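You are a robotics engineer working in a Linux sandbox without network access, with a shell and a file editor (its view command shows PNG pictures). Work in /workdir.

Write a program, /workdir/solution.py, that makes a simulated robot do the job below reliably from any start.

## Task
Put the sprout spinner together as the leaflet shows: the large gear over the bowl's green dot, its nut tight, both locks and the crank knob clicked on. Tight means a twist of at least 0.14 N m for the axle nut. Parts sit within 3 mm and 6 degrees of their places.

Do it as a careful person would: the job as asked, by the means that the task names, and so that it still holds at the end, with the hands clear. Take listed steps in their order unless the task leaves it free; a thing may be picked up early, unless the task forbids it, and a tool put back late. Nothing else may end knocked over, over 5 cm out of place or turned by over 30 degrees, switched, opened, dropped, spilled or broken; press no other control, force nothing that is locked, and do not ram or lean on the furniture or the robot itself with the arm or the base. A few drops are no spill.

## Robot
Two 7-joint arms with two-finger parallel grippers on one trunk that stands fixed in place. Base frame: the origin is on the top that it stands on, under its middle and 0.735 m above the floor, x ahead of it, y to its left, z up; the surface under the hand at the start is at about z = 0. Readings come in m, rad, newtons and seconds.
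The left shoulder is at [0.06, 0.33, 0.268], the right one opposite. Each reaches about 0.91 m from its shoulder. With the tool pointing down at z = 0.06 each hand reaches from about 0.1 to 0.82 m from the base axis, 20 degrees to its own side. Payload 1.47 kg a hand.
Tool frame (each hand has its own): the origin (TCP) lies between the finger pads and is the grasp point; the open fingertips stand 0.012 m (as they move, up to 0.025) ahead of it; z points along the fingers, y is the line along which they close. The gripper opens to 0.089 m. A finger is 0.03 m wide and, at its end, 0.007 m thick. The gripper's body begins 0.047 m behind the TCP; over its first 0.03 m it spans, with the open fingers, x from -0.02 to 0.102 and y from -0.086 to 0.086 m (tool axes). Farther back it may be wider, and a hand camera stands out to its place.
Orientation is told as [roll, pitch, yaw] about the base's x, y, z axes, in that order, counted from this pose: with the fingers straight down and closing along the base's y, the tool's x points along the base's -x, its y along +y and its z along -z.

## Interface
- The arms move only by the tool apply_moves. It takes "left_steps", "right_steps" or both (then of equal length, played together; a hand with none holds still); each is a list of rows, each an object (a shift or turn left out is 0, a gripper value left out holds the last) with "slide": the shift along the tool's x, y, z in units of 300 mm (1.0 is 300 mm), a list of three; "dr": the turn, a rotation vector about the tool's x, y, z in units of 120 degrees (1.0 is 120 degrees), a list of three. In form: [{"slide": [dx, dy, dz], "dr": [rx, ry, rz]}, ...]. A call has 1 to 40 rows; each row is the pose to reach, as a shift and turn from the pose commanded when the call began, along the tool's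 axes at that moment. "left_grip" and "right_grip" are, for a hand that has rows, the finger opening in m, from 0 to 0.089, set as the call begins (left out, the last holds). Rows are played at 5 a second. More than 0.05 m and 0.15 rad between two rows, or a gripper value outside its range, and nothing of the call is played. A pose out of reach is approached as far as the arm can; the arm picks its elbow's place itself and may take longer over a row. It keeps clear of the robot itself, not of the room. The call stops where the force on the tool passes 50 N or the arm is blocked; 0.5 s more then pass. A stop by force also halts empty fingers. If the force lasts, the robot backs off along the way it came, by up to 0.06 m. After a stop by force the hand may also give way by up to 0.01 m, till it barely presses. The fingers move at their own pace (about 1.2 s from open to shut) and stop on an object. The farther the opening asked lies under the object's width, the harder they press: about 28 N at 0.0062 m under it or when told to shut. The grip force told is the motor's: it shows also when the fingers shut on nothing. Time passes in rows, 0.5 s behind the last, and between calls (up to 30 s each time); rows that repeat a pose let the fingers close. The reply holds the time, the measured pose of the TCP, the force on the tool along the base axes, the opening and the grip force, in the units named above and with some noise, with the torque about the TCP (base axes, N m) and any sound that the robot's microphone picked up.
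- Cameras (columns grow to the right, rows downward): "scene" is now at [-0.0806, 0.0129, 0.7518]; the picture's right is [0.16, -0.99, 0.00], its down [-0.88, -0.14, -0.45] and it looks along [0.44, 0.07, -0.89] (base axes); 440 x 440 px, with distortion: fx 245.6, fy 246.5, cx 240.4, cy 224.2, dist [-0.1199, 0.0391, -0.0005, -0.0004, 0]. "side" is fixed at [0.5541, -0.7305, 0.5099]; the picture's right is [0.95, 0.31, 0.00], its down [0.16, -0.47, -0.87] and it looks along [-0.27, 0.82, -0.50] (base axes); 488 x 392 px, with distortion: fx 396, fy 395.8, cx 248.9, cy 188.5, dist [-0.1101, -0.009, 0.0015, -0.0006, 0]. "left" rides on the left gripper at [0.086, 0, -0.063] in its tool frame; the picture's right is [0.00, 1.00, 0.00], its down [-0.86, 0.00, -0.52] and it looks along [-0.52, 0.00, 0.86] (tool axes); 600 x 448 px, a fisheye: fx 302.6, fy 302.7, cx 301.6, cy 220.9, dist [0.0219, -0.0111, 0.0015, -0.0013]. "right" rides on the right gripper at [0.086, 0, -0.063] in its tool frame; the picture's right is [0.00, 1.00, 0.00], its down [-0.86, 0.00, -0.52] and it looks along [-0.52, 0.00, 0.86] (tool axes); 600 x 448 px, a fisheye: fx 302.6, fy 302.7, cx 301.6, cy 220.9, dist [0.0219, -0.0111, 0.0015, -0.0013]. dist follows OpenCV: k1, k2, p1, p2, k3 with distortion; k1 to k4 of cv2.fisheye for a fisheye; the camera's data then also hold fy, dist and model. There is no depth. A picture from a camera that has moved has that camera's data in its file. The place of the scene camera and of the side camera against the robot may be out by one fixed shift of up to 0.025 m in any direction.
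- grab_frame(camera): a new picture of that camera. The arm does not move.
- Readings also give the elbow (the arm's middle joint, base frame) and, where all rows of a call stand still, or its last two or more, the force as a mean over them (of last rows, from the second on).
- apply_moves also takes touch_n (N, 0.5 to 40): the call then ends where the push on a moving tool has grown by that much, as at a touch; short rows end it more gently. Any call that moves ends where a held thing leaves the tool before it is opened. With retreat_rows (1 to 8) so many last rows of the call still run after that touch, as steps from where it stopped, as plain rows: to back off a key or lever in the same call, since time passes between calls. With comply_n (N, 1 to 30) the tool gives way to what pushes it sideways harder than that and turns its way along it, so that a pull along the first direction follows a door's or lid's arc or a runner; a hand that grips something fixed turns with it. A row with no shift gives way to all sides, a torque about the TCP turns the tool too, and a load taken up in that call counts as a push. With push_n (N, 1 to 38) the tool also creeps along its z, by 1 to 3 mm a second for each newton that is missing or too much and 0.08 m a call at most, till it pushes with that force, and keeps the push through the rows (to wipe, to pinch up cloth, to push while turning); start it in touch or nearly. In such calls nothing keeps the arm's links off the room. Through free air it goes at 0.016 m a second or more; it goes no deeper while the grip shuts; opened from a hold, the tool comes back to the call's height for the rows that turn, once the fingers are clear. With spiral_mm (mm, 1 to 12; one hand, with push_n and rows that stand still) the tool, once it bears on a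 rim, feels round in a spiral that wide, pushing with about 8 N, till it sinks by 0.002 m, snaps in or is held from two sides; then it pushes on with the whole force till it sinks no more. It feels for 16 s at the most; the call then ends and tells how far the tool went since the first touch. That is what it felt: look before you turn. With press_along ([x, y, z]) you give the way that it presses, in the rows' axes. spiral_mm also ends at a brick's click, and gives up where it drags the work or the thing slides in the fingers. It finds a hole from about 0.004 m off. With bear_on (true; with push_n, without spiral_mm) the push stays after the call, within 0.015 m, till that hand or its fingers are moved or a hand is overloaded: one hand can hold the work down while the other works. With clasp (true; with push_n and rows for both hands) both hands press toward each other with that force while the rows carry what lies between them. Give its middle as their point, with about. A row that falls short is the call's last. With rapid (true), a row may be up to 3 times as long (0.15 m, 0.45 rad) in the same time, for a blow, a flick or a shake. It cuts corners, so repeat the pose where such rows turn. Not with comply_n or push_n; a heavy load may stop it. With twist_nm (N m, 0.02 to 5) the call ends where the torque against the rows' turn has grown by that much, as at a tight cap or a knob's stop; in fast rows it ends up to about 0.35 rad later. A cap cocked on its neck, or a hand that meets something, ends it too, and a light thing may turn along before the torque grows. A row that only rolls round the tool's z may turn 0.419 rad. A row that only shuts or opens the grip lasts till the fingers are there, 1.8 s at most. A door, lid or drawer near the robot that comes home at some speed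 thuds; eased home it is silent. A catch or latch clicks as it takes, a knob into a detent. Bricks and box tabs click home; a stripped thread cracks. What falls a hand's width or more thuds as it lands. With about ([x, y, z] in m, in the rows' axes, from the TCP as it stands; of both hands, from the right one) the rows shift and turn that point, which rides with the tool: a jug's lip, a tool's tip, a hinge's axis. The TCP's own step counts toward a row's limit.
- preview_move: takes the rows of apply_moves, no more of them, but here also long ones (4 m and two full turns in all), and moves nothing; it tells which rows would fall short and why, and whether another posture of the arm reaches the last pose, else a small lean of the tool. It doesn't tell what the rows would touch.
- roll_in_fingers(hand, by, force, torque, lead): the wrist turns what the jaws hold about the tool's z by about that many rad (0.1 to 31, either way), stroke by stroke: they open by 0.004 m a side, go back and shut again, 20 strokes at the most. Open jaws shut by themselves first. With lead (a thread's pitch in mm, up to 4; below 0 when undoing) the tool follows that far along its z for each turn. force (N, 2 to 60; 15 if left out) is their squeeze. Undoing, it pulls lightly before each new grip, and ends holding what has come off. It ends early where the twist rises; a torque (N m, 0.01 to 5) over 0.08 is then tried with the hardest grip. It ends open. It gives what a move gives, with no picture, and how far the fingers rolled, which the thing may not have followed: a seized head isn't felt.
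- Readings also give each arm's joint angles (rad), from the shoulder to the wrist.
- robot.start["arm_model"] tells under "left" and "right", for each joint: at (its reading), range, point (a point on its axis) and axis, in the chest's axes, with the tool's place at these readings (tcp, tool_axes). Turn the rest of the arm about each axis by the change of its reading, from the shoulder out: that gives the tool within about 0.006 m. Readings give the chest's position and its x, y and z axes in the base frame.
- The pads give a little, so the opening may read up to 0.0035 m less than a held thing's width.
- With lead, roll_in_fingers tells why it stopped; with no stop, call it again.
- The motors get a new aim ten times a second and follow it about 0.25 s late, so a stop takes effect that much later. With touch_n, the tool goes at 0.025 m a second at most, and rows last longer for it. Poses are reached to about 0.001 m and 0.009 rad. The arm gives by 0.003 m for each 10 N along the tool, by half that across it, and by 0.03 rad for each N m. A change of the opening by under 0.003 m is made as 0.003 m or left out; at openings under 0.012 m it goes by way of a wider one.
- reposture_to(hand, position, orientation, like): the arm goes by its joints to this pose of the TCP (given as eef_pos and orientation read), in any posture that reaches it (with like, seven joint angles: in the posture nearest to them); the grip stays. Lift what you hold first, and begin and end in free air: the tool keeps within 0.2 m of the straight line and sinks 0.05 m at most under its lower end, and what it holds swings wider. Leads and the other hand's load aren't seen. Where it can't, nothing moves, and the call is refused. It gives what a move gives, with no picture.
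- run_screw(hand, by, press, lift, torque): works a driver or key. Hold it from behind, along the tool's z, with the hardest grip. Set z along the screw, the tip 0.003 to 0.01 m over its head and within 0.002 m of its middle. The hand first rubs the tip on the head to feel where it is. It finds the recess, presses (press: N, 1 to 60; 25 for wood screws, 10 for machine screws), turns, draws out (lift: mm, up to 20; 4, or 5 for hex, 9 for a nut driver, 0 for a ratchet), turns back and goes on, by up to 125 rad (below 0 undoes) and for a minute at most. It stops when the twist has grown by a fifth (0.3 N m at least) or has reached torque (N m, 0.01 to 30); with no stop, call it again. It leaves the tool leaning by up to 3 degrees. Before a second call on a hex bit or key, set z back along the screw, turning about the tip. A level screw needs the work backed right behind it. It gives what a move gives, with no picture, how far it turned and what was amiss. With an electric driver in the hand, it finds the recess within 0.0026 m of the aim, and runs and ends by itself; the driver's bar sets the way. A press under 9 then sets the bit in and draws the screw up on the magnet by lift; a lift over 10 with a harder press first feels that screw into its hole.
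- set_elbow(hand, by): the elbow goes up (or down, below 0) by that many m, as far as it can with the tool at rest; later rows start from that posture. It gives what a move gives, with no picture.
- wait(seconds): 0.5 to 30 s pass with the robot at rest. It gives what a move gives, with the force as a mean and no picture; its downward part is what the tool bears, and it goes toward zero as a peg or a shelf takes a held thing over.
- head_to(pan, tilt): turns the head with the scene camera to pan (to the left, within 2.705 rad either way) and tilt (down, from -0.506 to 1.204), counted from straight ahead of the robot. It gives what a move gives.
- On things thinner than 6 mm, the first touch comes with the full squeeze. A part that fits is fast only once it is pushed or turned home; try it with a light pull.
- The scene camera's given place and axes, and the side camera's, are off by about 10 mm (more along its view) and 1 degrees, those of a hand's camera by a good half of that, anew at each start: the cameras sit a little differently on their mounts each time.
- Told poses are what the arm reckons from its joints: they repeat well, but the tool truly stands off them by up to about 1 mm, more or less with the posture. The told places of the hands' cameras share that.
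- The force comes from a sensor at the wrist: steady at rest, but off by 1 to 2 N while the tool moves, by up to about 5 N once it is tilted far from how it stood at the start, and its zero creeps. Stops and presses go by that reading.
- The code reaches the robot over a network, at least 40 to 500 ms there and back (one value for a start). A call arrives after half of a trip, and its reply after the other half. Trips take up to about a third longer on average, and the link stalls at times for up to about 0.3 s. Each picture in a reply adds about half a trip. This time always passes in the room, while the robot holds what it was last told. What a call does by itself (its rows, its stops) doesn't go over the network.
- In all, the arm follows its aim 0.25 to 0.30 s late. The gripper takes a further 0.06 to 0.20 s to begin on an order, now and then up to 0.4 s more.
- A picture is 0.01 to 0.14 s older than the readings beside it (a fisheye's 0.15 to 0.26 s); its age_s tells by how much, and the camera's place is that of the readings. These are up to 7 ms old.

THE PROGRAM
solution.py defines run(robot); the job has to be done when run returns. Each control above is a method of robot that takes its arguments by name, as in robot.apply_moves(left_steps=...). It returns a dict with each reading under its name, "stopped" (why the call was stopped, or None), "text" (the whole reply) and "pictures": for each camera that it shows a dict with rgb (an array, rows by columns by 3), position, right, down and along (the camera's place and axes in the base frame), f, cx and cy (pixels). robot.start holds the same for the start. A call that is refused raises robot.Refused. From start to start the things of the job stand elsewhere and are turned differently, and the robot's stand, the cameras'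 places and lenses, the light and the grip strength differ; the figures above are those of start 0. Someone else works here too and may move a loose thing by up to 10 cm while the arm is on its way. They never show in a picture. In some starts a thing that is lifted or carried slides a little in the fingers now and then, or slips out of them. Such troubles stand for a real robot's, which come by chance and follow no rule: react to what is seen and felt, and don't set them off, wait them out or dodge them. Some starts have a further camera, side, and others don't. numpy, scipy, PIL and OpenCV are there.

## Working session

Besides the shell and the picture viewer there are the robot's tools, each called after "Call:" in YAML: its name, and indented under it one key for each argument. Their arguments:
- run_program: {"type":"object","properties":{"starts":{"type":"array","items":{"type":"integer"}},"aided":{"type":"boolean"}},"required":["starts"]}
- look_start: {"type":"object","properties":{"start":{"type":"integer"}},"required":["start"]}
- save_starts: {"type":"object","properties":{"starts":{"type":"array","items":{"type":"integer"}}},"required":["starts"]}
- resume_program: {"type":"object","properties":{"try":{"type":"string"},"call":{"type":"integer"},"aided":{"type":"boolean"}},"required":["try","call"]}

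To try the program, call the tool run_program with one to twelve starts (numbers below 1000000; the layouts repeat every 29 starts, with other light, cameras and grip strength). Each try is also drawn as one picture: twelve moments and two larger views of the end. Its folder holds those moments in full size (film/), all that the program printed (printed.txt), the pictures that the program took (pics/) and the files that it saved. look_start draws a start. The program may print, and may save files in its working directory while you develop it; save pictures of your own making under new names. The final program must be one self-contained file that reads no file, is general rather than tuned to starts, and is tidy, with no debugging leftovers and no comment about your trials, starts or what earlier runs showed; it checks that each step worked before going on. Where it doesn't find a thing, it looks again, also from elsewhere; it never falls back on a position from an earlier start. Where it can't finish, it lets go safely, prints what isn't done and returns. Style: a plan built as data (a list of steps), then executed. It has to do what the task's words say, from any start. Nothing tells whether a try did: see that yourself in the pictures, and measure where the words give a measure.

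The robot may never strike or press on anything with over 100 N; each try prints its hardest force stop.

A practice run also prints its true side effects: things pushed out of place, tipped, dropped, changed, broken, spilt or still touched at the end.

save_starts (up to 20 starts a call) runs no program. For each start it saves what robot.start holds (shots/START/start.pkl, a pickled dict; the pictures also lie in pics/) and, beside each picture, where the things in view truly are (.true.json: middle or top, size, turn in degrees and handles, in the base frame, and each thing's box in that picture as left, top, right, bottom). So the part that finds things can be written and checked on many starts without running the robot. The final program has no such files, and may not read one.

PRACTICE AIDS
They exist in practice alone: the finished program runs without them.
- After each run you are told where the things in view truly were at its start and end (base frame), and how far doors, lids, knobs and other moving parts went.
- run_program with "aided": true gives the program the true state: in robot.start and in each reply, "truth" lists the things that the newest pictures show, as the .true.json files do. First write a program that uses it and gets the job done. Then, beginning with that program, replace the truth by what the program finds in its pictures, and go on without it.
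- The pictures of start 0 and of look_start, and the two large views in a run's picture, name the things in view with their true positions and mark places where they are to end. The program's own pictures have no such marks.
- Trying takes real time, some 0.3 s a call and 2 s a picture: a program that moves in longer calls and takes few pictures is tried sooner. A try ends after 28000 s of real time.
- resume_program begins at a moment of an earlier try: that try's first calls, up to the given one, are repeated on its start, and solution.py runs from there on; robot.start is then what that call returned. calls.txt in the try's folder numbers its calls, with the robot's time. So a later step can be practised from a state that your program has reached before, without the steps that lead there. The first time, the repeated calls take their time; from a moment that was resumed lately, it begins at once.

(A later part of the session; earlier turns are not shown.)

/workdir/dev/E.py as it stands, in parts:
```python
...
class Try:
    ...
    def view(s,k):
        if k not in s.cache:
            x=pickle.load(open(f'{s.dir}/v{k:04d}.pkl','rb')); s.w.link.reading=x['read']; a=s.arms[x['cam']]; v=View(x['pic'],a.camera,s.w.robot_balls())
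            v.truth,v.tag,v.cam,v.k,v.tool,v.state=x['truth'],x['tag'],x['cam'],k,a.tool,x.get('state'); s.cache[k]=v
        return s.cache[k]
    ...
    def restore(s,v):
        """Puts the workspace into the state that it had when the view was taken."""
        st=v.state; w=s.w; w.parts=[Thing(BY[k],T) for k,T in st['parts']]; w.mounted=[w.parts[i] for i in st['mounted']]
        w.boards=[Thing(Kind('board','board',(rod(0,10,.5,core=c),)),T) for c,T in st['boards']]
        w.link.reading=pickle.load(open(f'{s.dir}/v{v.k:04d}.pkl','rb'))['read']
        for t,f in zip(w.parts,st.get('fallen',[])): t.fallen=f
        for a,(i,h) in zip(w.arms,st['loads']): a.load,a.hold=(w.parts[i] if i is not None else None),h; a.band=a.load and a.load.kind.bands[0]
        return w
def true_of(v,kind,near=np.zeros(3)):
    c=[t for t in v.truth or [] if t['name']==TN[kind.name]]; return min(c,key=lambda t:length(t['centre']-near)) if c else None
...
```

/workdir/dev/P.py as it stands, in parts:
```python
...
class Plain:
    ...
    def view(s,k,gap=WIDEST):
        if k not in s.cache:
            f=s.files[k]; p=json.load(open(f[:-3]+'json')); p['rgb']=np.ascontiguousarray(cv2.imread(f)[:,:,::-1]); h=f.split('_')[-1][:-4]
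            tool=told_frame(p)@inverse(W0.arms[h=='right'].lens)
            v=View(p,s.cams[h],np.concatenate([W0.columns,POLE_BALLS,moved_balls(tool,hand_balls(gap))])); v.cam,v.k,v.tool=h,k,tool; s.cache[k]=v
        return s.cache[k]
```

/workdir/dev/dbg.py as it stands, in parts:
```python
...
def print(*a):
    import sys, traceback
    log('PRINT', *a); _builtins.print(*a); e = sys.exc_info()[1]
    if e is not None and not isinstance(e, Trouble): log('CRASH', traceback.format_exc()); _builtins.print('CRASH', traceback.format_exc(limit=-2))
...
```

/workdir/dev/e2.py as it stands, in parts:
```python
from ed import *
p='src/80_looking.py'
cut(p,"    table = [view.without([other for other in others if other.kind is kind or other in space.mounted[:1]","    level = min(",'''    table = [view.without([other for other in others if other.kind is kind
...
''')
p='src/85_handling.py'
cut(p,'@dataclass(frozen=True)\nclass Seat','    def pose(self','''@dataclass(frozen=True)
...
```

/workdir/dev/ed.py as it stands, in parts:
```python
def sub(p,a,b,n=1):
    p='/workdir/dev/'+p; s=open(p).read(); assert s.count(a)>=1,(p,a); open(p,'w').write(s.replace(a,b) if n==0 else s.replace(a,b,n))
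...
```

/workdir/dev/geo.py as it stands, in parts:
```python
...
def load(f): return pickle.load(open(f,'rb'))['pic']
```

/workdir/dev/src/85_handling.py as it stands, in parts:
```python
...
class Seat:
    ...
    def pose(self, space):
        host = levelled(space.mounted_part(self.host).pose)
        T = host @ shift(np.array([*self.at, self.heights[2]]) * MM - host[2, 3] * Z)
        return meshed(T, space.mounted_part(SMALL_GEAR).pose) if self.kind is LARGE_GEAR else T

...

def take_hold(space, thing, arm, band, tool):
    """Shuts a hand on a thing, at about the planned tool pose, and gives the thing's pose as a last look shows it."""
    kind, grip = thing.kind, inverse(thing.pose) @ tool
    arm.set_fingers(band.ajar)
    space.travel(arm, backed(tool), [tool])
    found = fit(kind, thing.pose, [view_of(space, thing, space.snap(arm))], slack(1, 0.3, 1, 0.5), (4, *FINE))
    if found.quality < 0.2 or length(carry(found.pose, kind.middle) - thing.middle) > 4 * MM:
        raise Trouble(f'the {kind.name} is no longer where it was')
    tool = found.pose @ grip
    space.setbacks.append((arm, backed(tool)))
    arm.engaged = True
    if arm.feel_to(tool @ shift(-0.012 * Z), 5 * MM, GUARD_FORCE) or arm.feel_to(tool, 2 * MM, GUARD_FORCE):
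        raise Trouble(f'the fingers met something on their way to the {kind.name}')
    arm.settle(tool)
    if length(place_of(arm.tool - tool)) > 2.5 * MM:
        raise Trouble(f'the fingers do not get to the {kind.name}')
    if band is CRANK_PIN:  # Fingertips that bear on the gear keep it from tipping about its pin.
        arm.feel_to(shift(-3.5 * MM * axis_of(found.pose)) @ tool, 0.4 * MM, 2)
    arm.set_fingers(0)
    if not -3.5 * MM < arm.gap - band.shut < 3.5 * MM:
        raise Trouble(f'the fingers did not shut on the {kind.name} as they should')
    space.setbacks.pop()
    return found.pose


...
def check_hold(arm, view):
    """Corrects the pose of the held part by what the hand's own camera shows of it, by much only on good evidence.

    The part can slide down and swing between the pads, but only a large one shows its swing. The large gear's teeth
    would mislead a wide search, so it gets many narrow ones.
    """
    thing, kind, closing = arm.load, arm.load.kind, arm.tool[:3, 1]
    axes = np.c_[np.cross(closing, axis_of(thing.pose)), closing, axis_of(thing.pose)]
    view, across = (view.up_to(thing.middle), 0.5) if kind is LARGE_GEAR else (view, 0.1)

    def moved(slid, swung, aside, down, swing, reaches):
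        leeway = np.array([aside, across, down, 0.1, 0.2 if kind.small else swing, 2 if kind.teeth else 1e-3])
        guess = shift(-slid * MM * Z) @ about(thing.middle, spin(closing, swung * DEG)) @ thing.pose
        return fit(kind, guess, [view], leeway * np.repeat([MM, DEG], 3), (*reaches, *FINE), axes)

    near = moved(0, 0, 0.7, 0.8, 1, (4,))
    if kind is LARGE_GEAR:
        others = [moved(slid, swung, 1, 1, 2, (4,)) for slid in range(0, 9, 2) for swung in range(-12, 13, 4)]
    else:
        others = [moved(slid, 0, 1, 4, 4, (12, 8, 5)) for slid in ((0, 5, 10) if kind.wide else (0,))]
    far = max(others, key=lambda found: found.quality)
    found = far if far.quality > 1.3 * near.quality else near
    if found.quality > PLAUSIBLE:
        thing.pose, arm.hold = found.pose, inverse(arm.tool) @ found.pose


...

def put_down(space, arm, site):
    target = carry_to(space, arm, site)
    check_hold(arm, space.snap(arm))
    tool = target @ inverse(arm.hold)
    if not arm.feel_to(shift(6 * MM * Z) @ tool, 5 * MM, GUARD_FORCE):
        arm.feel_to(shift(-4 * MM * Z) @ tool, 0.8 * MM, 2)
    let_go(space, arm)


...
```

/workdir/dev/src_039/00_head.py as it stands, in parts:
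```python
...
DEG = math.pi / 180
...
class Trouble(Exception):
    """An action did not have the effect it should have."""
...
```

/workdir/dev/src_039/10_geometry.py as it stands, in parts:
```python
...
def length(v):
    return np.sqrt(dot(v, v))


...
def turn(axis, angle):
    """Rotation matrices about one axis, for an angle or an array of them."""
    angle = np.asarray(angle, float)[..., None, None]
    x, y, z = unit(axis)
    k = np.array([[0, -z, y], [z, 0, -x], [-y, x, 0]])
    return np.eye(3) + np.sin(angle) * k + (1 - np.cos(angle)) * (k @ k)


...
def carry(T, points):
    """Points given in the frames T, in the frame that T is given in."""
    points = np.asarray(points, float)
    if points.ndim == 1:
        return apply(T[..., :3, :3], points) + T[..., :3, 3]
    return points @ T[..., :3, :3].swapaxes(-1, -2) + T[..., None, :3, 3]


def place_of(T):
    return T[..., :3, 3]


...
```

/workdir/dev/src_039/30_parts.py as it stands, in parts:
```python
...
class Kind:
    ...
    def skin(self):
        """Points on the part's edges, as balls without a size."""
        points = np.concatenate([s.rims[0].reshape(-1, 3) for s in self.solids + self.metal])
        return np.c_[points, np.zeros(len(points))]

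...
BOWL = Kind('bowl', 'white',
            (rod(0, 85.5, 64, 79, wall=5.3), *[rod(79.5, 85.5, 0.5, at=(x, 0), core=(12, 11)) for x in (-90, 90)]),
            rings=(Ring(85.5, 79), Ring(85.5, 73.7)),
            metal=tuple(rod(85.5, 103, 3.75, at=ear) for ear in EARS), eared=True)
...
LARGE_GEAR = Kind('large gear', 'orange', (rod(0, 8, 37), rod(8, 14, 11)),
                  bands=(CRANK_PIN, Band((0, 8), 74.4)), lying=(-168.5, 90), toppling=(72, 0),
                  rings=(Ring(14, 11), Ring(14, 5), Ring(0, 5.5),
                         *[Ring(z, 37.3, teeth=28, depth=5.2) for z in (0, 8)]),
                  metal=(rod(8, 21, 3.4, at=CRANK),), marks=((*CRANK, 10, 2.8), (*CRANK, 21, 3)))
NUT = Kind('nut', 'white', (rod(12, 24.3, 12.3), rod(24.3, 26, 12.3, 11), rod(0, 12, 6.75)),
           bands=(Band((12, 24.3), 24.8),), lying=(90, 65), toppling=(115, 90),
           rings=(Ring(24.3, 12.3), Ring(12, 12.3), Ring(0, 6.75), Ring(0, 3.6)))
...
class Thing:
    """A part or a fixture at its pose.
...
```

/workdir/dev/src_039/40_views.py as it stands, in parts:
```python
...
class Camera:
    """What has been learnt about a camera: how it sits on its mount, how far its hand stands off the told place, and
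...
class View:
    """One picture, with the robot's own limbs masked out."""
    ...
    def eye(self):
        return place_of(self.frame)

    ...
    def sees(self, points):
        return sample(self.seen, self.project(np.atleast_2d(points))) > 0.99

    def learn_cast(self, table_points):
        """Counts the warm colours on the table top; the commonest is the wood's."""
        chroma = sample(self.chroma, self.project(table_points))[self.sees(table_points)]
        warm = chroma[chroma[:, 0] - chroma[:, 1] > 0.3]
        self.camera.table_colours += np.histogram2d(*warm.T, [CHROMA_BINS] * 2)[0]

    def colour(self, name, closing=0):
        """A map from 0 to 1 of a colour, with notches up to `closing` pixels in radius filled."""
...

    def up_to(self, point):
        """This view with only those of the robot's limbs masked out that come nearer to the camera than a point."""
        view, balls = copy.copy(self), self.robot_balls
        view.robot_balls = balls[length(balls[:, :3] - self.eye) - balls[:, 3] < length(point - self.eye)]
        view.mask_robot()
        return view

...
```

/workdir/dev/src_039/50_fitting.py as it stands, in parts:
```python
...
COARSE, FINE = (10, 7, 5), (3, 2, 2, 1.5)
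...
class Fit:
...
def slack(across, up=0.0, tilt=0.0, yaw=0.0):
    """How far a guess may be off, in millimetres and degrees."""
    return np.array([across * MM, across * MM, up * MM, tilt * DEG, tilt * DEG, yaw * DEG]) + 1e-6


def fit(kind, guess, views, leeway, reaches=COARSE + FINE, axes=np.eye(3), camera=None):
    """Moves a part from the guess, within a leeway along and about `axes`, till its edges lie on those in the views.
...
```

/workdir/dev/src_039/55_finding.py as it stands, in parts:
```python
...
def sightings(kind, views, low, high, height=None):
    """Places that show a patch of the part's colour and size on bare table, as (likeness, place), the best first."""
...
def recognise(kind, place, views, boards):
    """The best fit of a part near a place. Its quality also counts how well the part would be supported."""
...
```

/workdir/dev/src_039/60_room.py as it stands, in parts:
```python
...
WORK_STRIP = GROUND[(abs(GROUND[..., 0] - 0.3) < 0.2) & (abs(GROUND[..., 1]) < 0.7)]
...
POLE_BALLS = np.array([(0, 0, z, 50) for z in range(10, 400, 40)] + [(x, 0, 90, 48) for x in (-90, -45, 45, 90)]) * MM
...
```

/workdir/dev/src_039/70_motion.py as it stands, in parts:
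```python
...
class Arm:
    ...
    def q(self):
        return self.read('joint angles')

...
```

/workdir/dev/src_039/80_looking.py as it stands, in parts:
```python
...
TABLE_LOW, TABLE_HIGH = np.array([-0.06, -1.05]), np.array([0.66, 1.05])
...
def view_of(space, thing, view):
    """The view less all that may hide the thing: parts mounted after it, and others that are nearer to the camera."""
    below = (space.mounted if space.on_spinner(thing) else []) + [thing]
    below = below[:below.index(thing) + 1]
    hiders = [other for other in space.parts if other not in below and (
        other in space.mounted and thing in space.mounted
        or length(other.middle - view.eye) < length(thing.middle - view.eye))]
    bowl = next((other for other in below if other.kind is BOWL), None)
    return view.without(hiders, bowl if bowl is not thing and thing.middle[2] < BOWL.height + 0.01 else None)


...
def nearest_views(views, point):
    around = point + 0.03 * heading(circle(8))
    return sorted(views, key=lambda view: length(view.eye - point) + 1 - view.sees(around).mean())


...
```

```bash
cd /workdir/dev; cat > t171.py <<'E'
from E import *
import sys
out=[]
for d in sorted(glob.glob('/workdir/runs/03[128]_*')+glob.glob('/workdir/runs/029_*'))[int(sys.argv[1])::2]:
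    nm=d.split('/')[-1].replace('start','')
    try: t=Try(nm)
    except Exception as e: print(nm,'err',e); continue
    for k,c,tag in t.calls:
        if tag not in ('take_hold','pick_up','mount','put_down'): continue
        try: v=t.view(k); w=t.restore(v)
        except Exception as e: continue
        a=t.arms[c]
        if tag in('take_hold','pick_up'):
            th=min(w.loose,key=lambda x:length(x.middle-carry(a.tool,Z*.07))); r=[]
            tr=true_of(v,th.kind,th.middle)
            for vv in (v,v.up_to(th.middle)):
                f=fit(th.kind,th.pose,[view_of(w,th,vv)],slack(1,.3,1,.5),(4,*FINE)); r+=[f.quality,f.share_seen,length((carry(f.pose,Z*th.kind.skin[:,2].max()/2)-tr['centre'])[:2])*1000 if tr else np.nan]
            out.append(('T',nm,k,th.kind.name,*r))
        elif a.load:
            th=a.load; T=th.pose.copy(); h=a.hold; r=[]; tr=true_of(v,th.kind,th.middle)
            F=[]; G=check_hold.__globals__; f0=G['fit']
            G['fit']=lambda *x,**y:(F.append(f0(*x,**y)),F[-1])[1]
            if th.kind is not LARGE_GEAR:
              for vv in (v,v.up_to(th.middle)):
                th.pose=T; a.hold=h; F.clear(); check_hold(a,vv); e=(carry(th.pose,Z*th.kind.skin[:,2].max()/2)-tr['centre'])*1000 if tr else np.full(3,np.nan); r+=[F[0].quality,F[0].share_seen,length(e[:2])]
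              out.append(('H',nm,k,th.kind.name,*r))
            G['fit']=f0
        t.cache.pop(k,None)
pickle.dump(out,open(f'/tmp/t171_{sys.argv[1]}.pkl','wb'))
E
(timeout 550 python t171.py 0 & timeout 550 python t171.py 1; wait) 2>&1 | tail
cat > t172.py <<'E'
import pickle,numpy as np
o=sum((pickle.load(open(f'/tmp/t171_{i}.pkl','rb')) for i in (0,1)),[])
np.set_printoptions(precision=2,suppress=True,linewidth=200)
for m in 'TH':
  for kn in sorted({x[3] for x in o}):
    a=np.array([x[4:] for x in o if x[0]==m and x[3]==kn])
    if not len(a): continue
    ch=a[:,4]-a[:,1]>.05
    print(m,kn,len(a),'changed',ch.sum(),'| mean on changed (q,seen,err)x2',np.nanmean(a[ch],0) if ch.any() else '','| q5%',np.percentile(a[:,[0,3]],5,axis=0))
for x in o:
    if x[0]=='T' and (min(x[4],x[7])<.25 or x[5]<.3) or x[0]=='H' and (x[5]<.15 or abs(x[6]-x[9])>.7): print(x[:4],np.array(x[4:]))
E
python t172.py
```

```text
T basket 41 changed 4 | mean on changed (q,seen,err)x2 [0.47 0.65 1.19 0.47 0.87 1.11] | q5% [0.49 0.49]
T drive disc 43 changed 8 | mean on changed (q,seen,err)x2 [0.66 0.84 1.14 0.67 1.   1.23] | q5% [0.61 0.64]
T knob 41 changed 1 | mean on changed (q,seen,err)x2 [0.62 0.75 0.25 0.54 1.   0.24] | q5% [0.25 0.25]
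T large gear 71 changed 15 | mean on changed (q,seen,err)x2 [0.37 0.62 0.91 0.4  1.   0.87] | q5% [0.21 0.24]
T lid 44 changed 0 | mean on changed (q,seen,err)x2  | q5% [0.47 0.47]
T lock 89 changed 16 | mean on changed (q,seen,err)x2 [0.66 0.41 0.72 0.64 1.   0.67] | q5% [0.44 0.47]
T nut 50 changed 3 | mean on changed (q,seen,err)x2 [0.53 0.53 0.29 0.6  1.   0.47] | q5% [0.43 0.43]
T small gear 41 changed 1 | mean on changed (q,seen,err)x2 [0.65 0.46 0.57 0.65 1.   0.74] | q5% [0.55 0.55]
H basket 43 changed 12 | mean on changed (q,seen,err)x2 [0.49 0.49 0.78 0.5  0.58 0.96] | q5% [0.24 0.28]
H drive disc 40 changed 18 | mean on changed (q,seen,err)x2 [0.49 0.76 0.98 0.49 0.87 0.98] | q5% [0.35 0.33]
H knob 44 changed 22 | mean on changed (q,seen,err)x2 [0.43 0.35 0.9  0.48 0.61 0.9 ] | q5% [0.01 0.18]
H lid 43 changed 26 | mean on changed (q,seen,err)x2 [0.37 0.74 1.07 0.4  0.83 1.09] | q5% [0.2  0.24]
H lock 91 changed 54 | mean on changed (q,seen,err)x2 [0.39 0.28 0.96 0.51 0.6  1.02] | q5% [0.   0.27]
H nut 48 changed 21 | mean on changed (q,seen,err)x2 [0.31 0.49 1.01 0.29 0.64 1.01] | q5% [0.19 0.19]
H small gear 40 changed 8 | mean on changed (q,seen,err)x2 [0.37 0.37 0.94 0.39 0.62 0.95] | q5% [0.24 0.28]
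('H', '029_128', 232, 'lock') [0.66 0.11 0.84 0.54 0.6  1.37]
('H', '029_132', 174, 'lock') [0.   0.   0.3  0.5  0.69 0.27]
('H', '029_132', 186, 'lock') [0.   0.03 1.11 0.48 0.68 1.42]
('T', '029_132', 212, 'lock') [0.83 0.24 0.89 0.69 1.   0.95]
('H', '029_138', 182, 'lock') [0.   0.   1.15 0.64 0.52 0.57]
('T', '031_152', 315, 'large gear') [0.18 1.   0.8  0.18 1.   0.8 ]
('H', '031_154', 205, 'lock') [0.   0.   1.02 0.64 0.7  1.14]
('T', '031_156', 195, 'lock') [0.77 0.29 0.24 0.71 1.   0.28]
('H', '031_158', 180, 'lock') [0.   0.   1.25 0.57 0.7  1.22]
('H', '031_158', 208, 'lock') [0.71 0.05 0.83 0.67 0.69 1.14]
('T', '032_149', 245, 'knob') [0.   0.   7.75 0.   0.   7.75]
('H', '032_153', 272, 'small gear') [0.   0.   0.51 0.32 0.69 0.59]
('H', '032_155', 159, 'lock') [0.   0.   0.19 0.54 0.65 0.17]
('T', '032_155', 207, 'knob') [0.   0.   1.12 0.   0.   1.12]
('H', '032_155', 400, 'knob') [0.   0.   1.81 0.44 0.52 1.68]
('H', '032_155', 408, 'knob') [0.   0.   1.05 0.69 0.49 1.16]
('H', '038_182', 222, 'lock') [0.   0.   0.75 0.7  0.64 0.68]
('H', '038_188', 392, 'knob') [0.   0.   0.62 0.74 0.6  0.5 ]
('H', '029_129', 179, 'lock') [0.   0.   1.3  0.55 0.66 0.97]
('T', '029_129', 200, 'lock') [0.69 0.3  0.54 0.64 1.   0.48]
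('H', '029_133', 168, 'lock') [0.   0.   0.74 0.67 0.66 0.66]
('H', '029_133', 375, 'knob') [0.19 0.51 1.87 0.16 0.88 2.73]
('T', '029_139', 289, 'large gear') [0.2  0.4  0.69 0.36 1.   0.67]
('H', '031_153', 206, 'lock') [0.   0.   0.19 0.58 0.62 0.5 ]
('H', '031_155', 172, 'lock') [0.   0.   0.25 0.67 0.64 0.48]
('H', '031_157', 287, 'lock') [0.39 0.24 1.07 0.21 0.68 2.76]
('H', '031_159', 1191, 'lock') [0.   0.   1.51 0.54 0.58 1.53]
('H', '031_159', 1202, 'lock') [0.   0.   1.23 0.41 0.6  1.08]
('T', '031_159', 1290, 'large gear') [0.24 1.   0.77 0.24 1.   0.77]
('H', '031_161', 88, 'basket') [0.65 0.3  1.33 0.52 0.39 3.62]
('H', '031_161', 221, 'lock') [0.13 0.13 3.74 0.23 0.7  4.25]
('T', '031_161', 248, 'lock') [0.77 0.23 1.04 0.66 1.   1.04]
('T', '031_161', 415, 'large gear') [0.23 1.   0.51 0.23 1.   0.51]
('T', '032_150', 161, 'lid') [0.15 0.82 1.53 0.15 0.82 1.53]
('T', '032_150', 295, 'nut') [0.   0.   1.21 0.   0.   1.21]
('T', '032_150', 320, 'knob') [0.48 0.17 1.45 0.48 0.17 1.45]
('T', '032_154', 239, 'large gear') [0.12 0.55 2.83 0.12 0.55 2.83]
('T', '032_154', 260, 'large gear') [0.26 0.24 2.79 0.26 0.24 2.79]
('H', '032_157', 262, 'lock') [0.64 0.14 0.72 0.42 0.62 0.91]
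('T', '032_157', 291, 'large gear') [0.   0.   1.87 0.   0.   1.87]
('H', '038_183', 205, 'lock') [0.66 0.02 1.09 0.59 0.66 1.15]
('T', '038_191', 172, 'lock') [0.19 0.3  0.91 0.53 1.   0.33]
('H', '038_191', 192, 'lock') [0.   0.   1.12 0.52 0.66 1.06]
```

```bash
cd /workdir/dev; grep -n "view_of\|up_to" src/*.py | cut -c1-170; cat > e1.py <<'E'
from ed import *
sub('src/40_views.py','''    def up_to(self, point):
        """This view with only those of the robot's limbs masked out that come nearer to the camera than a point."""
        view, balls = copy.copy(self), self.robot_balls
        view.robot_balls = balls[length(balls[:, :3] - self.eye) - balls[:, 3] < length(point - self.eye)]
''','''    def up_to(self, point, beyond=0):
        """This view with the robot's limbs unmasked that lie behind a point, as seen from the camera, by `beyond`."""
        view, balls = copy.copy(self), self.robot_balls
        view.robot_balls = balls[length(balls[:, :3] - self.eye) - balls[:, 3] < length(point - self.eye) + beyond]
''')
sub('src/80_looking.py','''    """The view less all that may hide the thing: parts mounted after it, and others that are nearer to the camera."""
''','''    """The view less all that may hide the thing: parts mounted after it, and whatever is nearer to the camera."""
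    view = view.up_to(thing.middle, thing.kind.radius)
''')
f='src/85_handling.py'
sub(f,'''    """Shuts a hand on a thing, at about the planned tool pose, and gives the thing's pose as a last look shows it."""
''','''    """Shuts a hand on a thing, at about the planned tool pose, and gives the thing's pose as a last look shows it.

    Where that look is blocked, or has cast doubt again and again, the guarded fingers find out if the thing is there.
    """
''')
sub(f,'''        raise Trouble(f'the {kind.name} is no longer where it was')
''','''        if found.share_seen > 0.25 and space.failures < 3:
            raise Trouble(f'the {kind.name} is no longer where it was')
        found = Fit(thing.pose)
''')
sub(f,'''    view, across = (view.up_to(thing.middle), 0.5) if kind is LARGE_GEAR else (view, 0.1)
''','''    across = 0.5 if kind is LARGE_GEAR else 0.1
    if kind is LARGE_GEAR or view.sees(carry(thing.pose, kind.skin[:, :3])).mean() < 0.15:
        view = view.up_to(thing.middle)
''')
E
python e1.py
cat > t173.py <<'E'
from P import *
p=Plain('039_202',bowl=pose(turn(Z,-90*DEG),[.311,.091,0]))
T=pose(np.eye(3),[.205,-.327,.010]); th=Thing(NUT,T)
for k in (345,357,367,392,402,413,342,388,349):
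    v=p.view(k,gap=.0368); 
    r=[fit(NUT,T,[x],slack(1,.3,1,.5),(4,*FINE)) for x in (v,v.up_to(th.middle,NUT.radius))]
    print(k,[(round(f.quality,2),round(f.share_seen,2),np.round(place_of(f.pose-T)*1000,1).tolist()) for f in r])
E
python t173.py
```

```text
src/40_views.py:134:    def up_to(self, point):
src/80_looking.py:47:def view_of(space, thing, view):
src/80_looking.py:192:        yield refine(kind, thing.pose, [view_of(space, thing, view) for view in views], slack(3, 4, 8, 10))
src/80_looking.py:223:            showing = [view for view in views if view_of(space, other, view).sees(other.middle)[0]]
src/80_looking.py:244:                fit(kind, thing.pose, [view_of(space, thing, view)], slack(0.5, 0.5), (2, 2)).quality > 0.18
src/80_looking.py:256:        showing = [view_of(space, thing, view) for view in views]
src/85_handling.py:51:    found = fit(kind, thing.pose, [view_of(space, thing, space.snap(arm))], slack(1, 0.3, 1, 0.5), (4, *FINE))
src/85_handling.py:104:    view, across = (view.up_to(thing.middle), 0.5) if kind is LARGE_GEAR else (view, 0.1)
src/85_handling.py:178:    found = fit(body.kind, body.pose, [view_of(space, body, view)], slack(1.5, 0.7, 0.1, 0.5), (5, *FINE))
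src/85_handling.py:196:        views = [view_of(space, body, view) for view in look_twice(space, body)]
src/85_handling.py:246:        views.append(view_of(space, gear, view))
src/85_handling.py:367:    views = [view_of(space, thing, view) for view in look_twice(space, thing)]
left 5 0.59490286262031 [-5.451  1.827 -4.401 13.665 10.77  10.82 ]
right 5 0.6222061055922278 [-1.863 -1.093  4.485 -4.867  0.545 13.403]
345 [(np.float64(0.43), np.float64(0.58), [-0.6, 0.8, 0.1]), (np.float64(0.51), np.float64(1.0), [-0.2, 0.9, -0.0])]
357 [(np.float64(0.39), np.float64(0.59), [-0.6, 1.0, 0.1]), (np.float64(0.45), np.float64(1.0), [-0.0, 1.1, -0.0])]
367 [(np.float64(0.34), np.float64(0.5), [-1.0, 1.3, 0.2]), (np.float64(0.46), np.float64(1.0), [-0.6, 1.6, 0.1])]
392 [(np.float64(0.38), np.float64(0.61), [-0.5, 1.0, 0.1]), (np.float64(0.43), np.float64(1.0), [0.1, 0.9, 0.0])]
402 [(np.float64(0.35), np.float64(0.51), [-0.9, 0.7, 0.2]), (np.float64(0.44), np.float64(1.0), [-0.3, 0.8, 0.1])]
413 [(np.float64(0.37), np.float64(0.59), [-0.6, 0.7, 0.1]), (np.float64(0.47), np.float64(1.0), [-0.1, 0.6, 0.0])]
342 [(np.float64(0.59), np.float64(1.0), [-0.2, 0.8, -0.0]), (np.float64(0.59), np.float64(1.0), [-0.2, 0.8, -0.0])]
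388 [(np.float64(0.6), np.float64(1.0), [-0.4, 0.8, -0.1]), (np.float64(0.6), np.float64(1.0), [-0.4, 0.8, -0.1])]
349 [(np.float64(0.7), np.float64(1.0), [-1.6, -0.8, -0.1]), (np.float64(0.7), np.float64(1.0), [-1.6, -0.8, -0.1])]
```

```bash
cd /workdir/dev; python t120.py 039_198 1 48; cat src/55_finding.py
```

```text
# ---------------------------------------------------------------- finding parts

SEARCH_CELL = 0.004
BOARD_TOP = 0.01
BOARD = Kind('board', 'board', (rod(0, BOARD_TOP / MM, 0.5, core=(135, 150)),))


def search_grid(low, high, z):
    xs, ys = (np.arange(a, b, SEARCH_CELL) for a, b in zip(low[:2], high[:2]))
    return np.stack(np.broadcast_arrays(xs[:, None], ys, z), -1)


def mean_over(image, shape):
    return cv2.filter2D(image, -1, shape / shape.sum(), borderType=cv2.BORDER_CONSTANT)


def disk_mean(image, inner, outer):
    """The mean of a map on the search grid over a ring round each cell."""
    steps = np.arange(-math.ceil(outer / SEARCH_CELL), math.ceil(outer / SEARCH_CELL) + 1) * SEARCH_CELL
    radii = np.hypot(steps[:, None], steps)
    return mean_over(image, (radii >= inner) & (radii <= outer))


def sightings(kind, views, low, high, height=None):
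    """Places that show a patch of the part's colour and size on bare table, as (likeness, place), the best first."""
    grid = search_grid(low, high, height or (0.015 if kind.height < 0.05 else 0.8 * kind.height))
    outside = kind.extent + 3 * MM if kind.small else kind.radius + 0.01
    total, weights = 0, 0
    for view in views:
        uv = view.project(grid)
        visible = sample(view.seen, uv)
        own, bare = (sample(view.colour(name), uv) * visible for name in (kind.colour, 'bare'))
        seen = disk_mean(visible, 0, 0.85 * kind.radius)
        seen_around = disk_mean(visible, outside, outside + 0.012) + 1e-3
        inside = disk_mean(own, 0, 0.85 * kind.radius) / np.maximum(seen, 0.5)
        own, bare = (disk_mean(share, outside, outside + 0.012) / seen_around for share in (own, bare))
        weight = seen * (0.4 / length(grid - view.eye)) ** 4
        total += weight * inside * (1 - own) * (0.15 + 0.85 * bare ** 2)
        weights += weight
    likeness = ndimage.gaussian_filter(total / (weights + 0.05), 0.7)
    peaks = (likeness == ndimage.maximum_filter(likeness, round(2 * kind.extent / SEARCH_CELL))) & (likeness > 0.03)
    return sorted(zip(likeness[peaks], grid[peaks]), key=lambda sighting: -sighting[0])


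def find_boards(views, low, high):
    """The boards that parts are laid out on: rectangles of their size with much of their colour and little wood."""
    grid = search_grid(low, high, BOARD_TOP)
    total, weights = 0, 0.02
    for view in views:
        uv = view.project(grid)
        weight = sample(view.seen, uv) * (0.4 / length(grid - view.eye)) ** 4
        total, weights = total + weight * sample(view.colour('board') - view.colour('wood'), uv), weights + weight
    yaws, around = circle(180) / 2, search_grid([-0.204] * 2, [0.205] * 2, 0)
    shapes = [ramp(board_distance([Thing(BOARD, spin(Z, yaw))], around), SEARCH_CELL / 2, -SEARCH_CELL / 2)
              for yaw in yaws]
    likeness = np.array([np.float32(mean_over(total / weights, shape)) for shape in shapes])
    peaks = (likeness.max(0) == ndimage.maximum_filter(likeness.max(0), len(around))) & (likeness.max(0) > 0.3)
    return [Thing(BOARD, pose(turn(Z, yaw), place * [1, 1, 0]))
            for yaw, place in zip(yaws[likeness.argmax(0)[peaks]], grid[peaks])]


def board_distance(boards, places):
    """How far places lie outside the nearest board; less than zero on one."""
    distance = np.full(np.shape(places)[:-1], np.inf)
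    for board in boards:
        beyond = abs(carry(inverse(board.pose), places)[..., :2]) - np.array(board.kind.solids[0].core) * MM
        distance = np.minimum(distance, length(np.maximum(beyond, 0)) + np.minimum(beyond.max(-1), 0))
    return distance


def ground_at(boards, places):
    return BOARD_TOP * (board_distance(boards, places) < 0)


def resting_pose(kind, R, place, ground):
    """The part, turned by R, with its middle over the place and its lowest point on the ground."""
    T = pose(R, place - R @ kind.middle)
    return shift(Z * (ground - Thing(kind, T).bottom)) @ T


def attitude(tilt, azimuth):
    return turn(Z, azimuth) @ turn(Y, tilt)


def implausibility(kind, T, boards):
    """From 0 to 1: how far a pose is from lying on the table, on a board, or over the edge of one."""
    skin = carry(T, kind.skin[:, :3])
    outside = board_distance(boards, skin)
    sunk = (BOARD_TOP * (outside < -4 * MM) - skin[:, 2]).max()
    afloat = (skin[:, 2] - BOARD_TOP * (outside < 4 * MM)).min()
    leaning = abs(tilt_of(T) / DEG - np.abs([0, 180, *kind.lying])).min()
    propped = math.asin(BOARD_TOP / kind.extent) / DEG * (abs(outside).min() < 4 * MM)
    return max(ramp(sunk, 1 * MM, 3.5 * MM), ramp(afloat, 1.5 * MM, 7 * MM), 0.7 * ramp(leaning - propped, 8, 20))


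def coverage(kind, T, view):
    """The share of a part's outline that is filled with its colour."""
    shape = view.silhouette(kind.solids, T) * view.seen
    return (view.colour(kind.colour) * shape).sum() / (shape.sum() + 30)


def refine(kind, T, views, leeway, rough=True):
    """A close fit from a rough or a near one, with the part turned the right way about its axis."""
    if kind.eared and rough:
        T = turned_to_ears(kind, T, views)
    if kind is not LARGE_GEAR:
        T = fit(kind, T, views, leeway, (8, 6, 4) if rough and not kind.small else (4, 4)).pose
    if kind.teeth:
        T = scan(kind, T @ spin(Z, circle(5) / kind.teeth), views, 0.8 * MM, 3)
    found = fit(kind, T, views, leeway, (3, *FINE))
    if kind.marks:
        found.pose = turned_to_marks(kind, found.pose, views)
    found.quality *= 0.5 + 0.5 * ramp(max(coverage(kind, found.pose, view) for view in views), 0.2, 0.6)
    found.quality *= ramp(found.share_seen, 0.1, 0.6)
    return found


def rough_poses(kind, place, views, boards):
    """The likeliest poses of a part near a place, for each way in which it might lie, and whether it leans."""
    step = (1.2 if kind.small else 2.5) * MM

    def best(tilts, azimuths, ground):
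        return scan(kind, [resting_pose(kind, attitude(tilt * DEG, azimuth), place, ground)
                           for tilt in tilts for azimuth in azimuths], views, step)

    if kind is BOWL:
        yield best([0], [0], 0), False
        return
    by_edge = abs(board_distance(boards, place)) < kind.extent + 0.012
    for ground in (0, BOARD_TOP) if by_edge else (ground_at(boards, place),):
        level = [best([tilt], [0], ground) for tilt in (0, 180)]
        for tilt in kind.lying:
            lying = best([tilt], circle(24), ground)
            level += [lying, best([tilt], [angle_about(Z, -X, axis_of(lying))], ground)]
        yield from itertools.product(level, (False, True))
    if by_edge and kind.small:
        yield from ((best(tilts, circle(12), 0), True) for tilts in ((25, 45), (135, 155), (75,), (105,)))
    elif by_edge:
        away = circle(24)[np.argmax(board_distance(boards, place + 0.01 * heading(circle(24))))]
        yield from ((best([math.degrees(BOARD_TOP / (span * kind.radius))], [away], 0), True) for span in (1.1, 1.7))


def recognise(kind, place, views, boards):
    """The best fit of a part near a place. Its quality also counts how well the part would be supported."""
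    fits = []
    for guess, leaning in rough_poses(kind, place, views, boards):
        fits.append(refine(kind, guess, views, slack(3, 3 * leaning, 10 * leaning, 10)))
        fits[-1].quality *= (1 - 0.12 * leaning) * (1 - 0.4 * implausibility(kind, fits[-1].pose, boards))
    return max(fits, key=lambda found: found.quality)


def recognise_aloft(kind, centre, views):
    """The best fit of a part that may lie in any way in or on the spinner, from two views or more."""
    seen = [sighting for height in np.arange(0.04, 0.135, 0.006)
            for sighting in sightings(kind, views, centre - 0.12, centre + 0.12, height)[:1]]
    seen.sort(key=lambda sighting: -sighting[0])
    places = [place for _, place in (seen[:2] if kind.small else seen[:8:3])]
    tilts = [0, 45, 135, 180, *kind.lying] if kind.small else [0, 12, 25, 40]
    guesses = [scan(kind, [shift(place) @ pose(attitude(tilt * DEG, azimuth)) @ shift(-kind.middle)
                           for azimuth in circle(16 if tilt % 180 else 1)], views, (1.2 if kind.small else 2.5) * MM)
               for place in places for tilt in tilts]
    return max([refine(kind, guess, views, slack(3, 5, 12, 10)) for guess in guesses] + [Fit(pose())],
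               key=lambda found: found.quality)


def hole_evidence(kind, T, views):
    """Above zero where the ends in view show the bore at the part's foot, below zero where at its top."""
    evidence = 0
    for view, (end, outward) in itertools.product(views, ((0, -1), (kind.height, 1))):
        facing = outward * unit(carry(inverse(T), view.eye) - end * Z)[2]
        rings = [carry(T, end * Z + radius * heading(circle(16))) for radius in (1.5 * MM, 3 * MM, 6.3 * MM)]
        if facing > 0.45 and view.sees(rings[2]).all():
            light = np.log(sample(view.smooth, view.project(np.array(rings)))[..., 0] + 8)
            darker = np.median(light[2]) - np.percentile(light[:2], 30)
            evidence -= outward * facing * np.clip(darker / 0.25 - 1, -1, 1)
    return evidence


def turned_over(kind, T):
    """The pose with the part end for end in about the same outline, which is that of its teeth if it has any."""
    middle = Z * np.mean(kind.solids[0].z) * MM if kind.teeth else kind.middle
    return T @ about(middle, spin(X, math.pi))


def pin_evidence(kind, T, views):
    """Above zero where the crank pin shows if the pose has it on top, and does not if the pose has it underneath.

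    A gear that stands on its teeth needs no such test, since its hub is then part of its outline.
    """
    if abs(T[2, 2]) < 0.5:
        return 1
    *foot, radius = np.array(kind.marks[0]) * MM
    spots = carry((T if T[2, 2] > 0 else turned_over(kind, T)) @ spin(Z, circle(kind.teeth)), foot)
    evidence = [sum(spot_evidence(view, kind.colour, spot, radius) for view in views) for spot in spots]
    return np.sign(T[2, 2]) * ((max(evidence) - np.median(evidence)) / 0.42 - 1)
```

View /workdir/view/m.png

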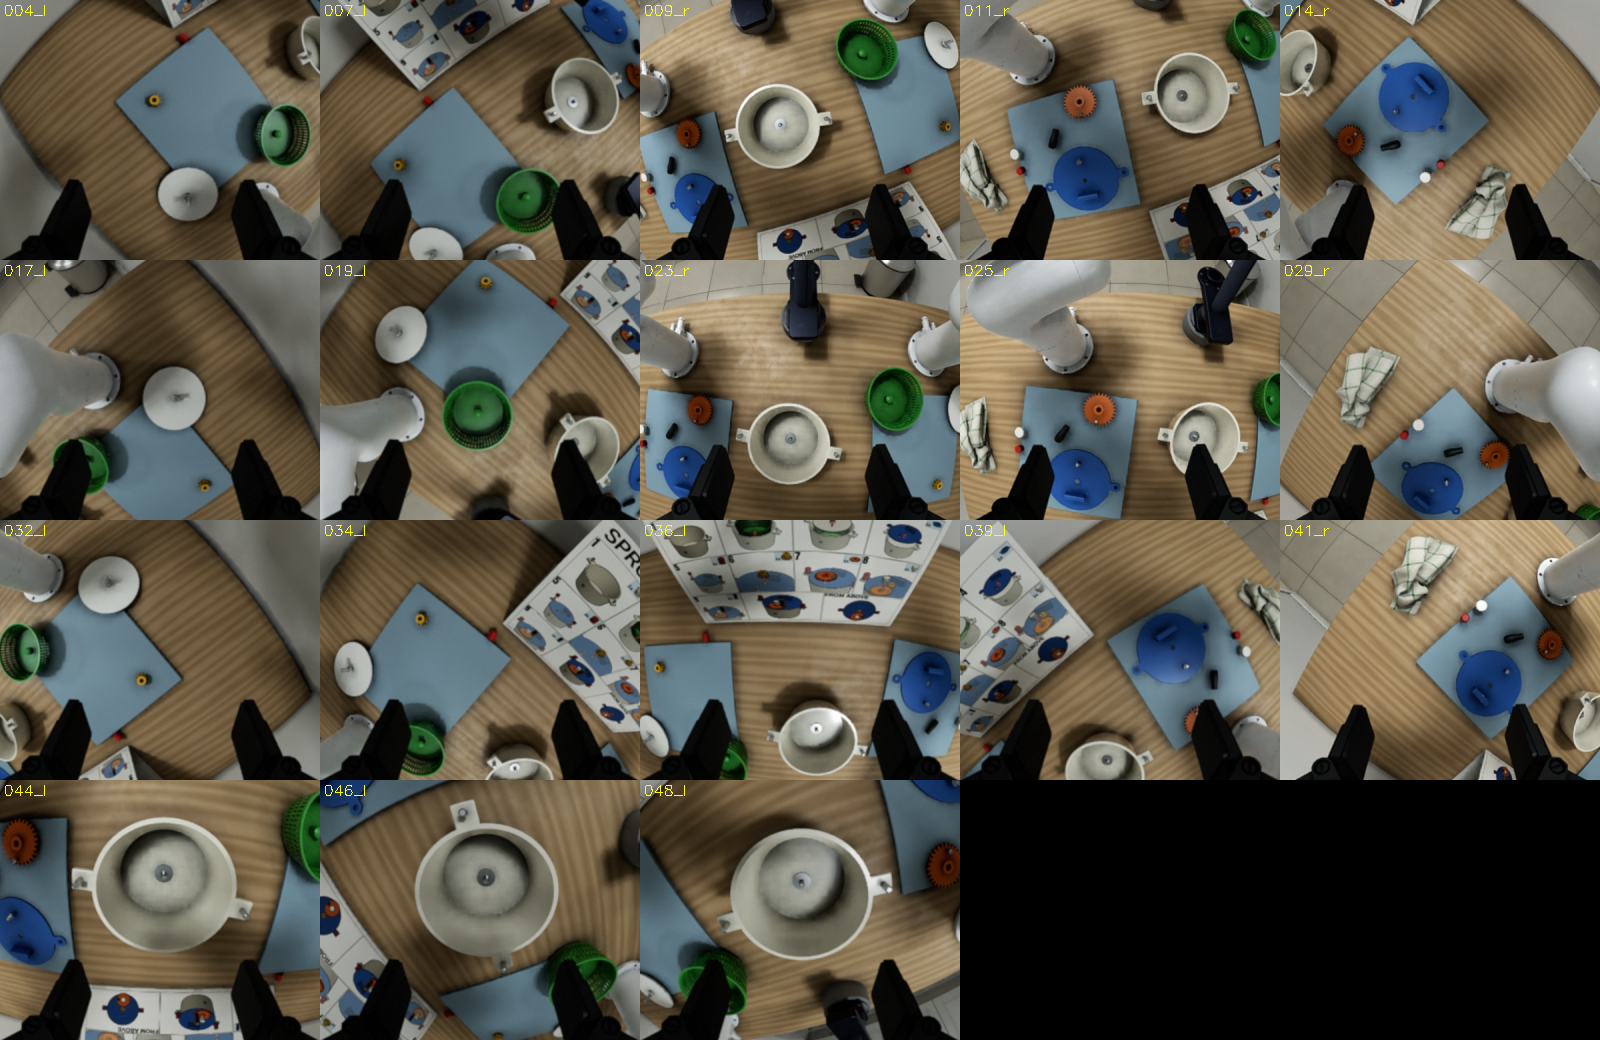

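```bash
cd /workdir/dev; sed -i 's/np.concatenate(\[W0.columns,POLE_BALLS,/np.concatenate([W0.columns,POLE_BALLS,[[*a.base,.06] for a in W0.arms],/' P.py; python t173.py; cat > t174.py <<'E'
from P import *
import sys
p=Plain('039_198')
def startviews(p):
    vs=[]
    for f in sorted(glob.glob(p.dir+'000_*.png')):
        h=f.split('_')[-1][:-4]; q=json.load(open(f[:-3]+'json')); q['rgb']=np.ascontiguousarray(cv2.imread(f)[:,:,::-1])
        vs.append(View(q,p.cams.get(h) or Camera(),np.concatenate([W0.columns,POLE_BALLS])))
    return vs
print(os.listdir(p.dir)[:0],[c.cast for c in p.cams.values()])
for ks in ((4,7,9,11,14),(17,19,23,25,29),(32,34,36,39,41)):
    vs=[p.view(k) for k in ks]
    if ks[0]>4:
        for v in vs: v.learn_cast(WORK_STRIP)
    print([c.cast for c in p.cams.values()])
    s=sightings(BOWL,vs,TABLE_LOW,TABLE_HIGH)[:6]; 
    for l,pl in s:
        f=recognise(BOWL,pl,nearest_views(vs,pl)[:1],[]); print('  ',round(float(l),3),pl,round(f.quality,2),round(f.share_seen,2),place_of(f.pose))
ims=[np.hstack([p.view(k).rgb[:,:,::-1],cv2.cvtColor(np.uint8(255*p.view(k).colour('white')*(.5+.5*p.view(k).seen)),cv2.COLOR_GRAY2BGR),cv2.cvtColor(np.uint8(255*p.view(k).colour('bare')),cv2.COLOR_GRAY2BGR)]) for k in (9,23,36)]
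cv2.imwrite('/workdir/view/m.png',cv2.resize(np.vstack(ims),None,fx=.7,fy=.7,interpolation=cv2.INTER_AREA))
E
python t174.py; cat src/60_room.py
```

```text
345 [(np.float64(0.08), np.float64(0.16), [-0.0, -0.0, 0.0]), (np.float64(0.51), np.float64(1.0), [-0.2, 0.9, -0.0])]
357 [(np.float64(0.05), np.float64(0.15), [0.0, -0.0, -0.0]), (np.float64(0.45), np.float64(1.0), [-0.0, 1.1, -0.0])]
367 [(np.float64(0.01), np.float64(0.13), [0.0, -0.0, -0.0]), (np.float64(0.46), np.float64(1.0), [-0.6, 1.6, 0.1])]
392 [(np.float64(0.13), np.float64(0.15), [-0.1, 0.0, 0.0]), (np.float64(0.43), np.float64(1.0), [0.1, 0.9, 0.0])]
402 [(np.float64(0.17), np.float64(0.14), [-0.2, 0.2, 0.0]), (np.float64(0.44), np.float64(1.0), [-0.3, 0.8, 0.1])]
413 [(np.float64(0.18), np.float64(0.15), [0.0, 0.1, -0.0]), (np.float64(0.47), np.float64(1.0), [-0.1, 0.6, 0.0])]
342 [(np.float64(0.5), np.float64(0.71), [-0.4, 0.9, -0.0]), (np.float64(0.59), np.float64(1.0), [-0.2, 0.8, -0.0])]
388 [(np.float64(0.6), np.float64(1.0), [-0.4, 0.8, -0.1]), (np.float64(0.6), np.float64(1.0), [-0.4, 0.8, -0.1])]
349 [(np.float64(0.7), np.float64(1.0), [-1.6, -0.8, -0.1]), (np.float64(0.7), np.float64(1.0), [-1.6, -0.8, -0.1])]
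[] [array([-0.02, -0.1 ]), array([-0.02, -0.08])]
[array([-0.02, -0.1 ]), array([-0.02, -0.08])]
   0.663 [ 0.268 -0.042  0.068] 0.2 1.0 [ 0.271 -0.029 -0.   ]
   0.635 [0.228 0.418 0.068] 0.13 0.88 [0.209 0.442 0.   ]
   0.544 [0.26  0.662 0.068] 0.03 0.24 [0.261 0.684 0.   ]
   0.453 [-0.048  0.15   0.068] 0.05 0.73 [-0.051  0.126  0.   ]
   0.419 [-0.052 -0.15   0.068] 0.07 0.56 [-0.056 -0.143 -0.   ]
   0.378 [ 0.296 -0.546  0.068] 0.12 0.84 [ 0.306 -0.55  -0.   ]
[array([-0.02, -0.1 ]), array([-0.02, -0.08])]
   0.689 [ 0.272 -0.038  0.068] 0.21 1.0 [ 0.267 -0.029  0.   ]
   0.614 [0.2   0.438 0.068] 0.12 0.87 [ 0.187  0.426 -0.   ]
   0.459 [ 0.256 -0.558  0.068] 0.11 1.0 [ 0.248 -0.54  -0.   ]
   0.293 [-0.06  -0.146  0.068] 0.09 0.68 [-0.07  -0.153  0.   ]
   0.28 [0.544 0.162 0.068] 0.11 0.97 [ 0.531  0.167 -0.   ]
   0.277 [-0.06  -0.522  0.068] 0.06 0.65 [-0.066 -0.527  0.   ]
[array([-0.02, -0.08]), array([-0.02, -0.08])]
   0.617 [0.232 0.442 0.068] 0.11 0.87 [ 0.231  0.426 -0.   ]
   0.573 [ 0.268 -0.038  0.068] 0.53 0.99 [ 0.277 -0.033 -0.   ]
   0.462 [-0.044  0.138  0.068] 0.02 0.26 [-0.036  0.128 -0.   ]
   0.459 [ 0.296 -0.558  0.068] 0.12 1.0 [ 0.297 -0.532 -0.   ]
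   0.437 [-0.04  -0.162  0.068] 0.03 0.27 [-0.034 -0.147  0.   ]
   0.394 [-0.024  0.51   0.068] 0.09 0.62 [-0.039  0.52   0.   ]
# ---------------------------------------------------------------- the room

CELL = 0.01
CORNER = np.array([-0.5, -1.2, 0])
GROUND = np.moveaxis(np.indices((140, 240, 1))[..., 0], 0, -1) * CELL + CORNER
WORK_STRIP = GROUND[(abs(GROUND[..., 0] - 0.3) < 0.2) & (abs(GROUND[..., 1]) < 0.7)]
ROBOT_HALF_WIDTH = 0.465
TALLEST = 0.29
OUTSKIRTS = 0.515
FAR = 0.08

FLANGE = Kind('flange', 'white', (rod(0, 14, 67),))
POLE = Kind('pole', 'black', (rod(0, 130, 50), rod(50, 130, 1, core=(110, 28)), rod(130, 800, 35, 120, at=(-20, 0))))
POLE_BALLS = np.array([(0, 0, z, 50) for z in range(10, 400, 40)] + [(x, 0, 90, 48) for x in (-90, -45, 45, 90)]) * MM


def cell_of(points):
    return (points - CORNER) / CELL


def bare_ground(view, things):
    """For each cell of the ground, whether the view has it in sight, and whether it shows table or a known thing.

    Once the boards are known, their colour counts for nothing elsewhere.
    """
    known = sum(view.silhouette(thing.kind.solids + thing.kind.metal, thing.pose, 6) for thing in things) > 0
    bare, uv = view.colour('wood' if any(thing.kind is BOARD for thing in things) else 'bare'), view.project(GROUND)
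    seen = sample(view.seen, uv) > 0.99
    return seen, seen & (sample(np.maximum(bare, known), uv) > 0.4)


def main_patches(mask):
    patches, _ = ndimage.label(mask)
    sizes = np.bincount(patches.ravel())
    return mask & (sizes > 0.2 * sizes[1:].max(initial=0))[patches]


class Room:
    """What stands on and round the table besides the known things, carved out along the lines of sight to bare table.

    Nothing is carved off what stands on the far side, which may lean over as a leaflet does. Walls are taken to rise
    wherever the table ends, and get a wider berth where the elbows are. The first chart is rough, and each later one
    adds to the last.
    """

    def __init__(self, views, things, earlier=None):
        self.rough = earlier is None
        seen, bare = zip(*(bare_ground(view, things) for view in views))
        table = ndimage.binary_opening(ndimage.binary_closing(2 * np.sum(bare, 0) > np.sum(seen, 0)), iterations=2)
        self.table = main_patches(table & (GROUND[..., 0] > 0.05))
        if not self.table.any():
            raise Trouble('the table is not in view')
        raised = ndimage.binary_opening(~self.table & (GROUND[..., 0] > 0.14), np.ones((5, 5)))
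        heights = TALLEST * ndimage.binary_dilation(raised, mask=~self.table, iterations=3)
        for view, mask in zip(views, bare):
            landings = (mask & self.table).astype(np.float32)
            for z in np.arange(0.02, min(TALLEST, view.eye[2] - 0.05), 0.02):
                landing = view.eye + (GROUND + z * Z - view.eye) * view.eye[2] / (view.eye[2] - z)
                clear = (sample(landings, cell_of(landing)[..., 1::-1]) > 0.99) & (GROUND[..., 0] < OUTSKIRTS)
                heights = np.where(clear, np.minimum(heights, z), heights)
        heights = ndimage.grey_closing(ndimage.grey_opening(heights, 2), 3)
        self.heights = np.where(self.within_walls(0.04 if self.rough else 0.01), heights, 1.0)
        if earlier and not earlier.rough:
            self.table, self.heights = self.table | earlier.table, np.minimum(self.heights, earlier.heights)
        levels = np.arange(0, TALLEST + 0.2, CELL)
        free = (self.heights[..., None] <= levels) & (self.within_walls(0.04)[..., None] | (levels < TALLEST))
        self.field = (ndimage.distance_transform_edt(free) - 0.5) * CELL

    def within_walls(self, margin):
        x, y = GROUND[..., 0], GROUND[..., 1]
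        corners = cv2.convexHull(np.int32(np.argwhere(self.table)[:, ::-1]))
        hull = cv2.fillConvexPoly(np.zeros(x.shape, np.uint8), corners, 1)
        hull[x[:, 0] < 0.35] = hull[abs(x[:, 0] - 0.25) < 0.1].any(0)
        return (cv2.erode(hull, disk(margin / CELL)) > 0) | (abs(y) < ROBOT_HALF_WIDTH) & (x < 0.5)

    def distance(self, points):
        return ndimage.map_coordinates(self.field, np.moveaxis(cell_of(points), -1, 0), order=1, mode='nearest')

    def admits(self, kind, place):
        """False where a part would be in or behind something on the far side, and can only be a picture of one."""
        return place[0] - kind.radius / 2 < OUTSKIRTS or self.distance(place[None])[0] > 0.01
```

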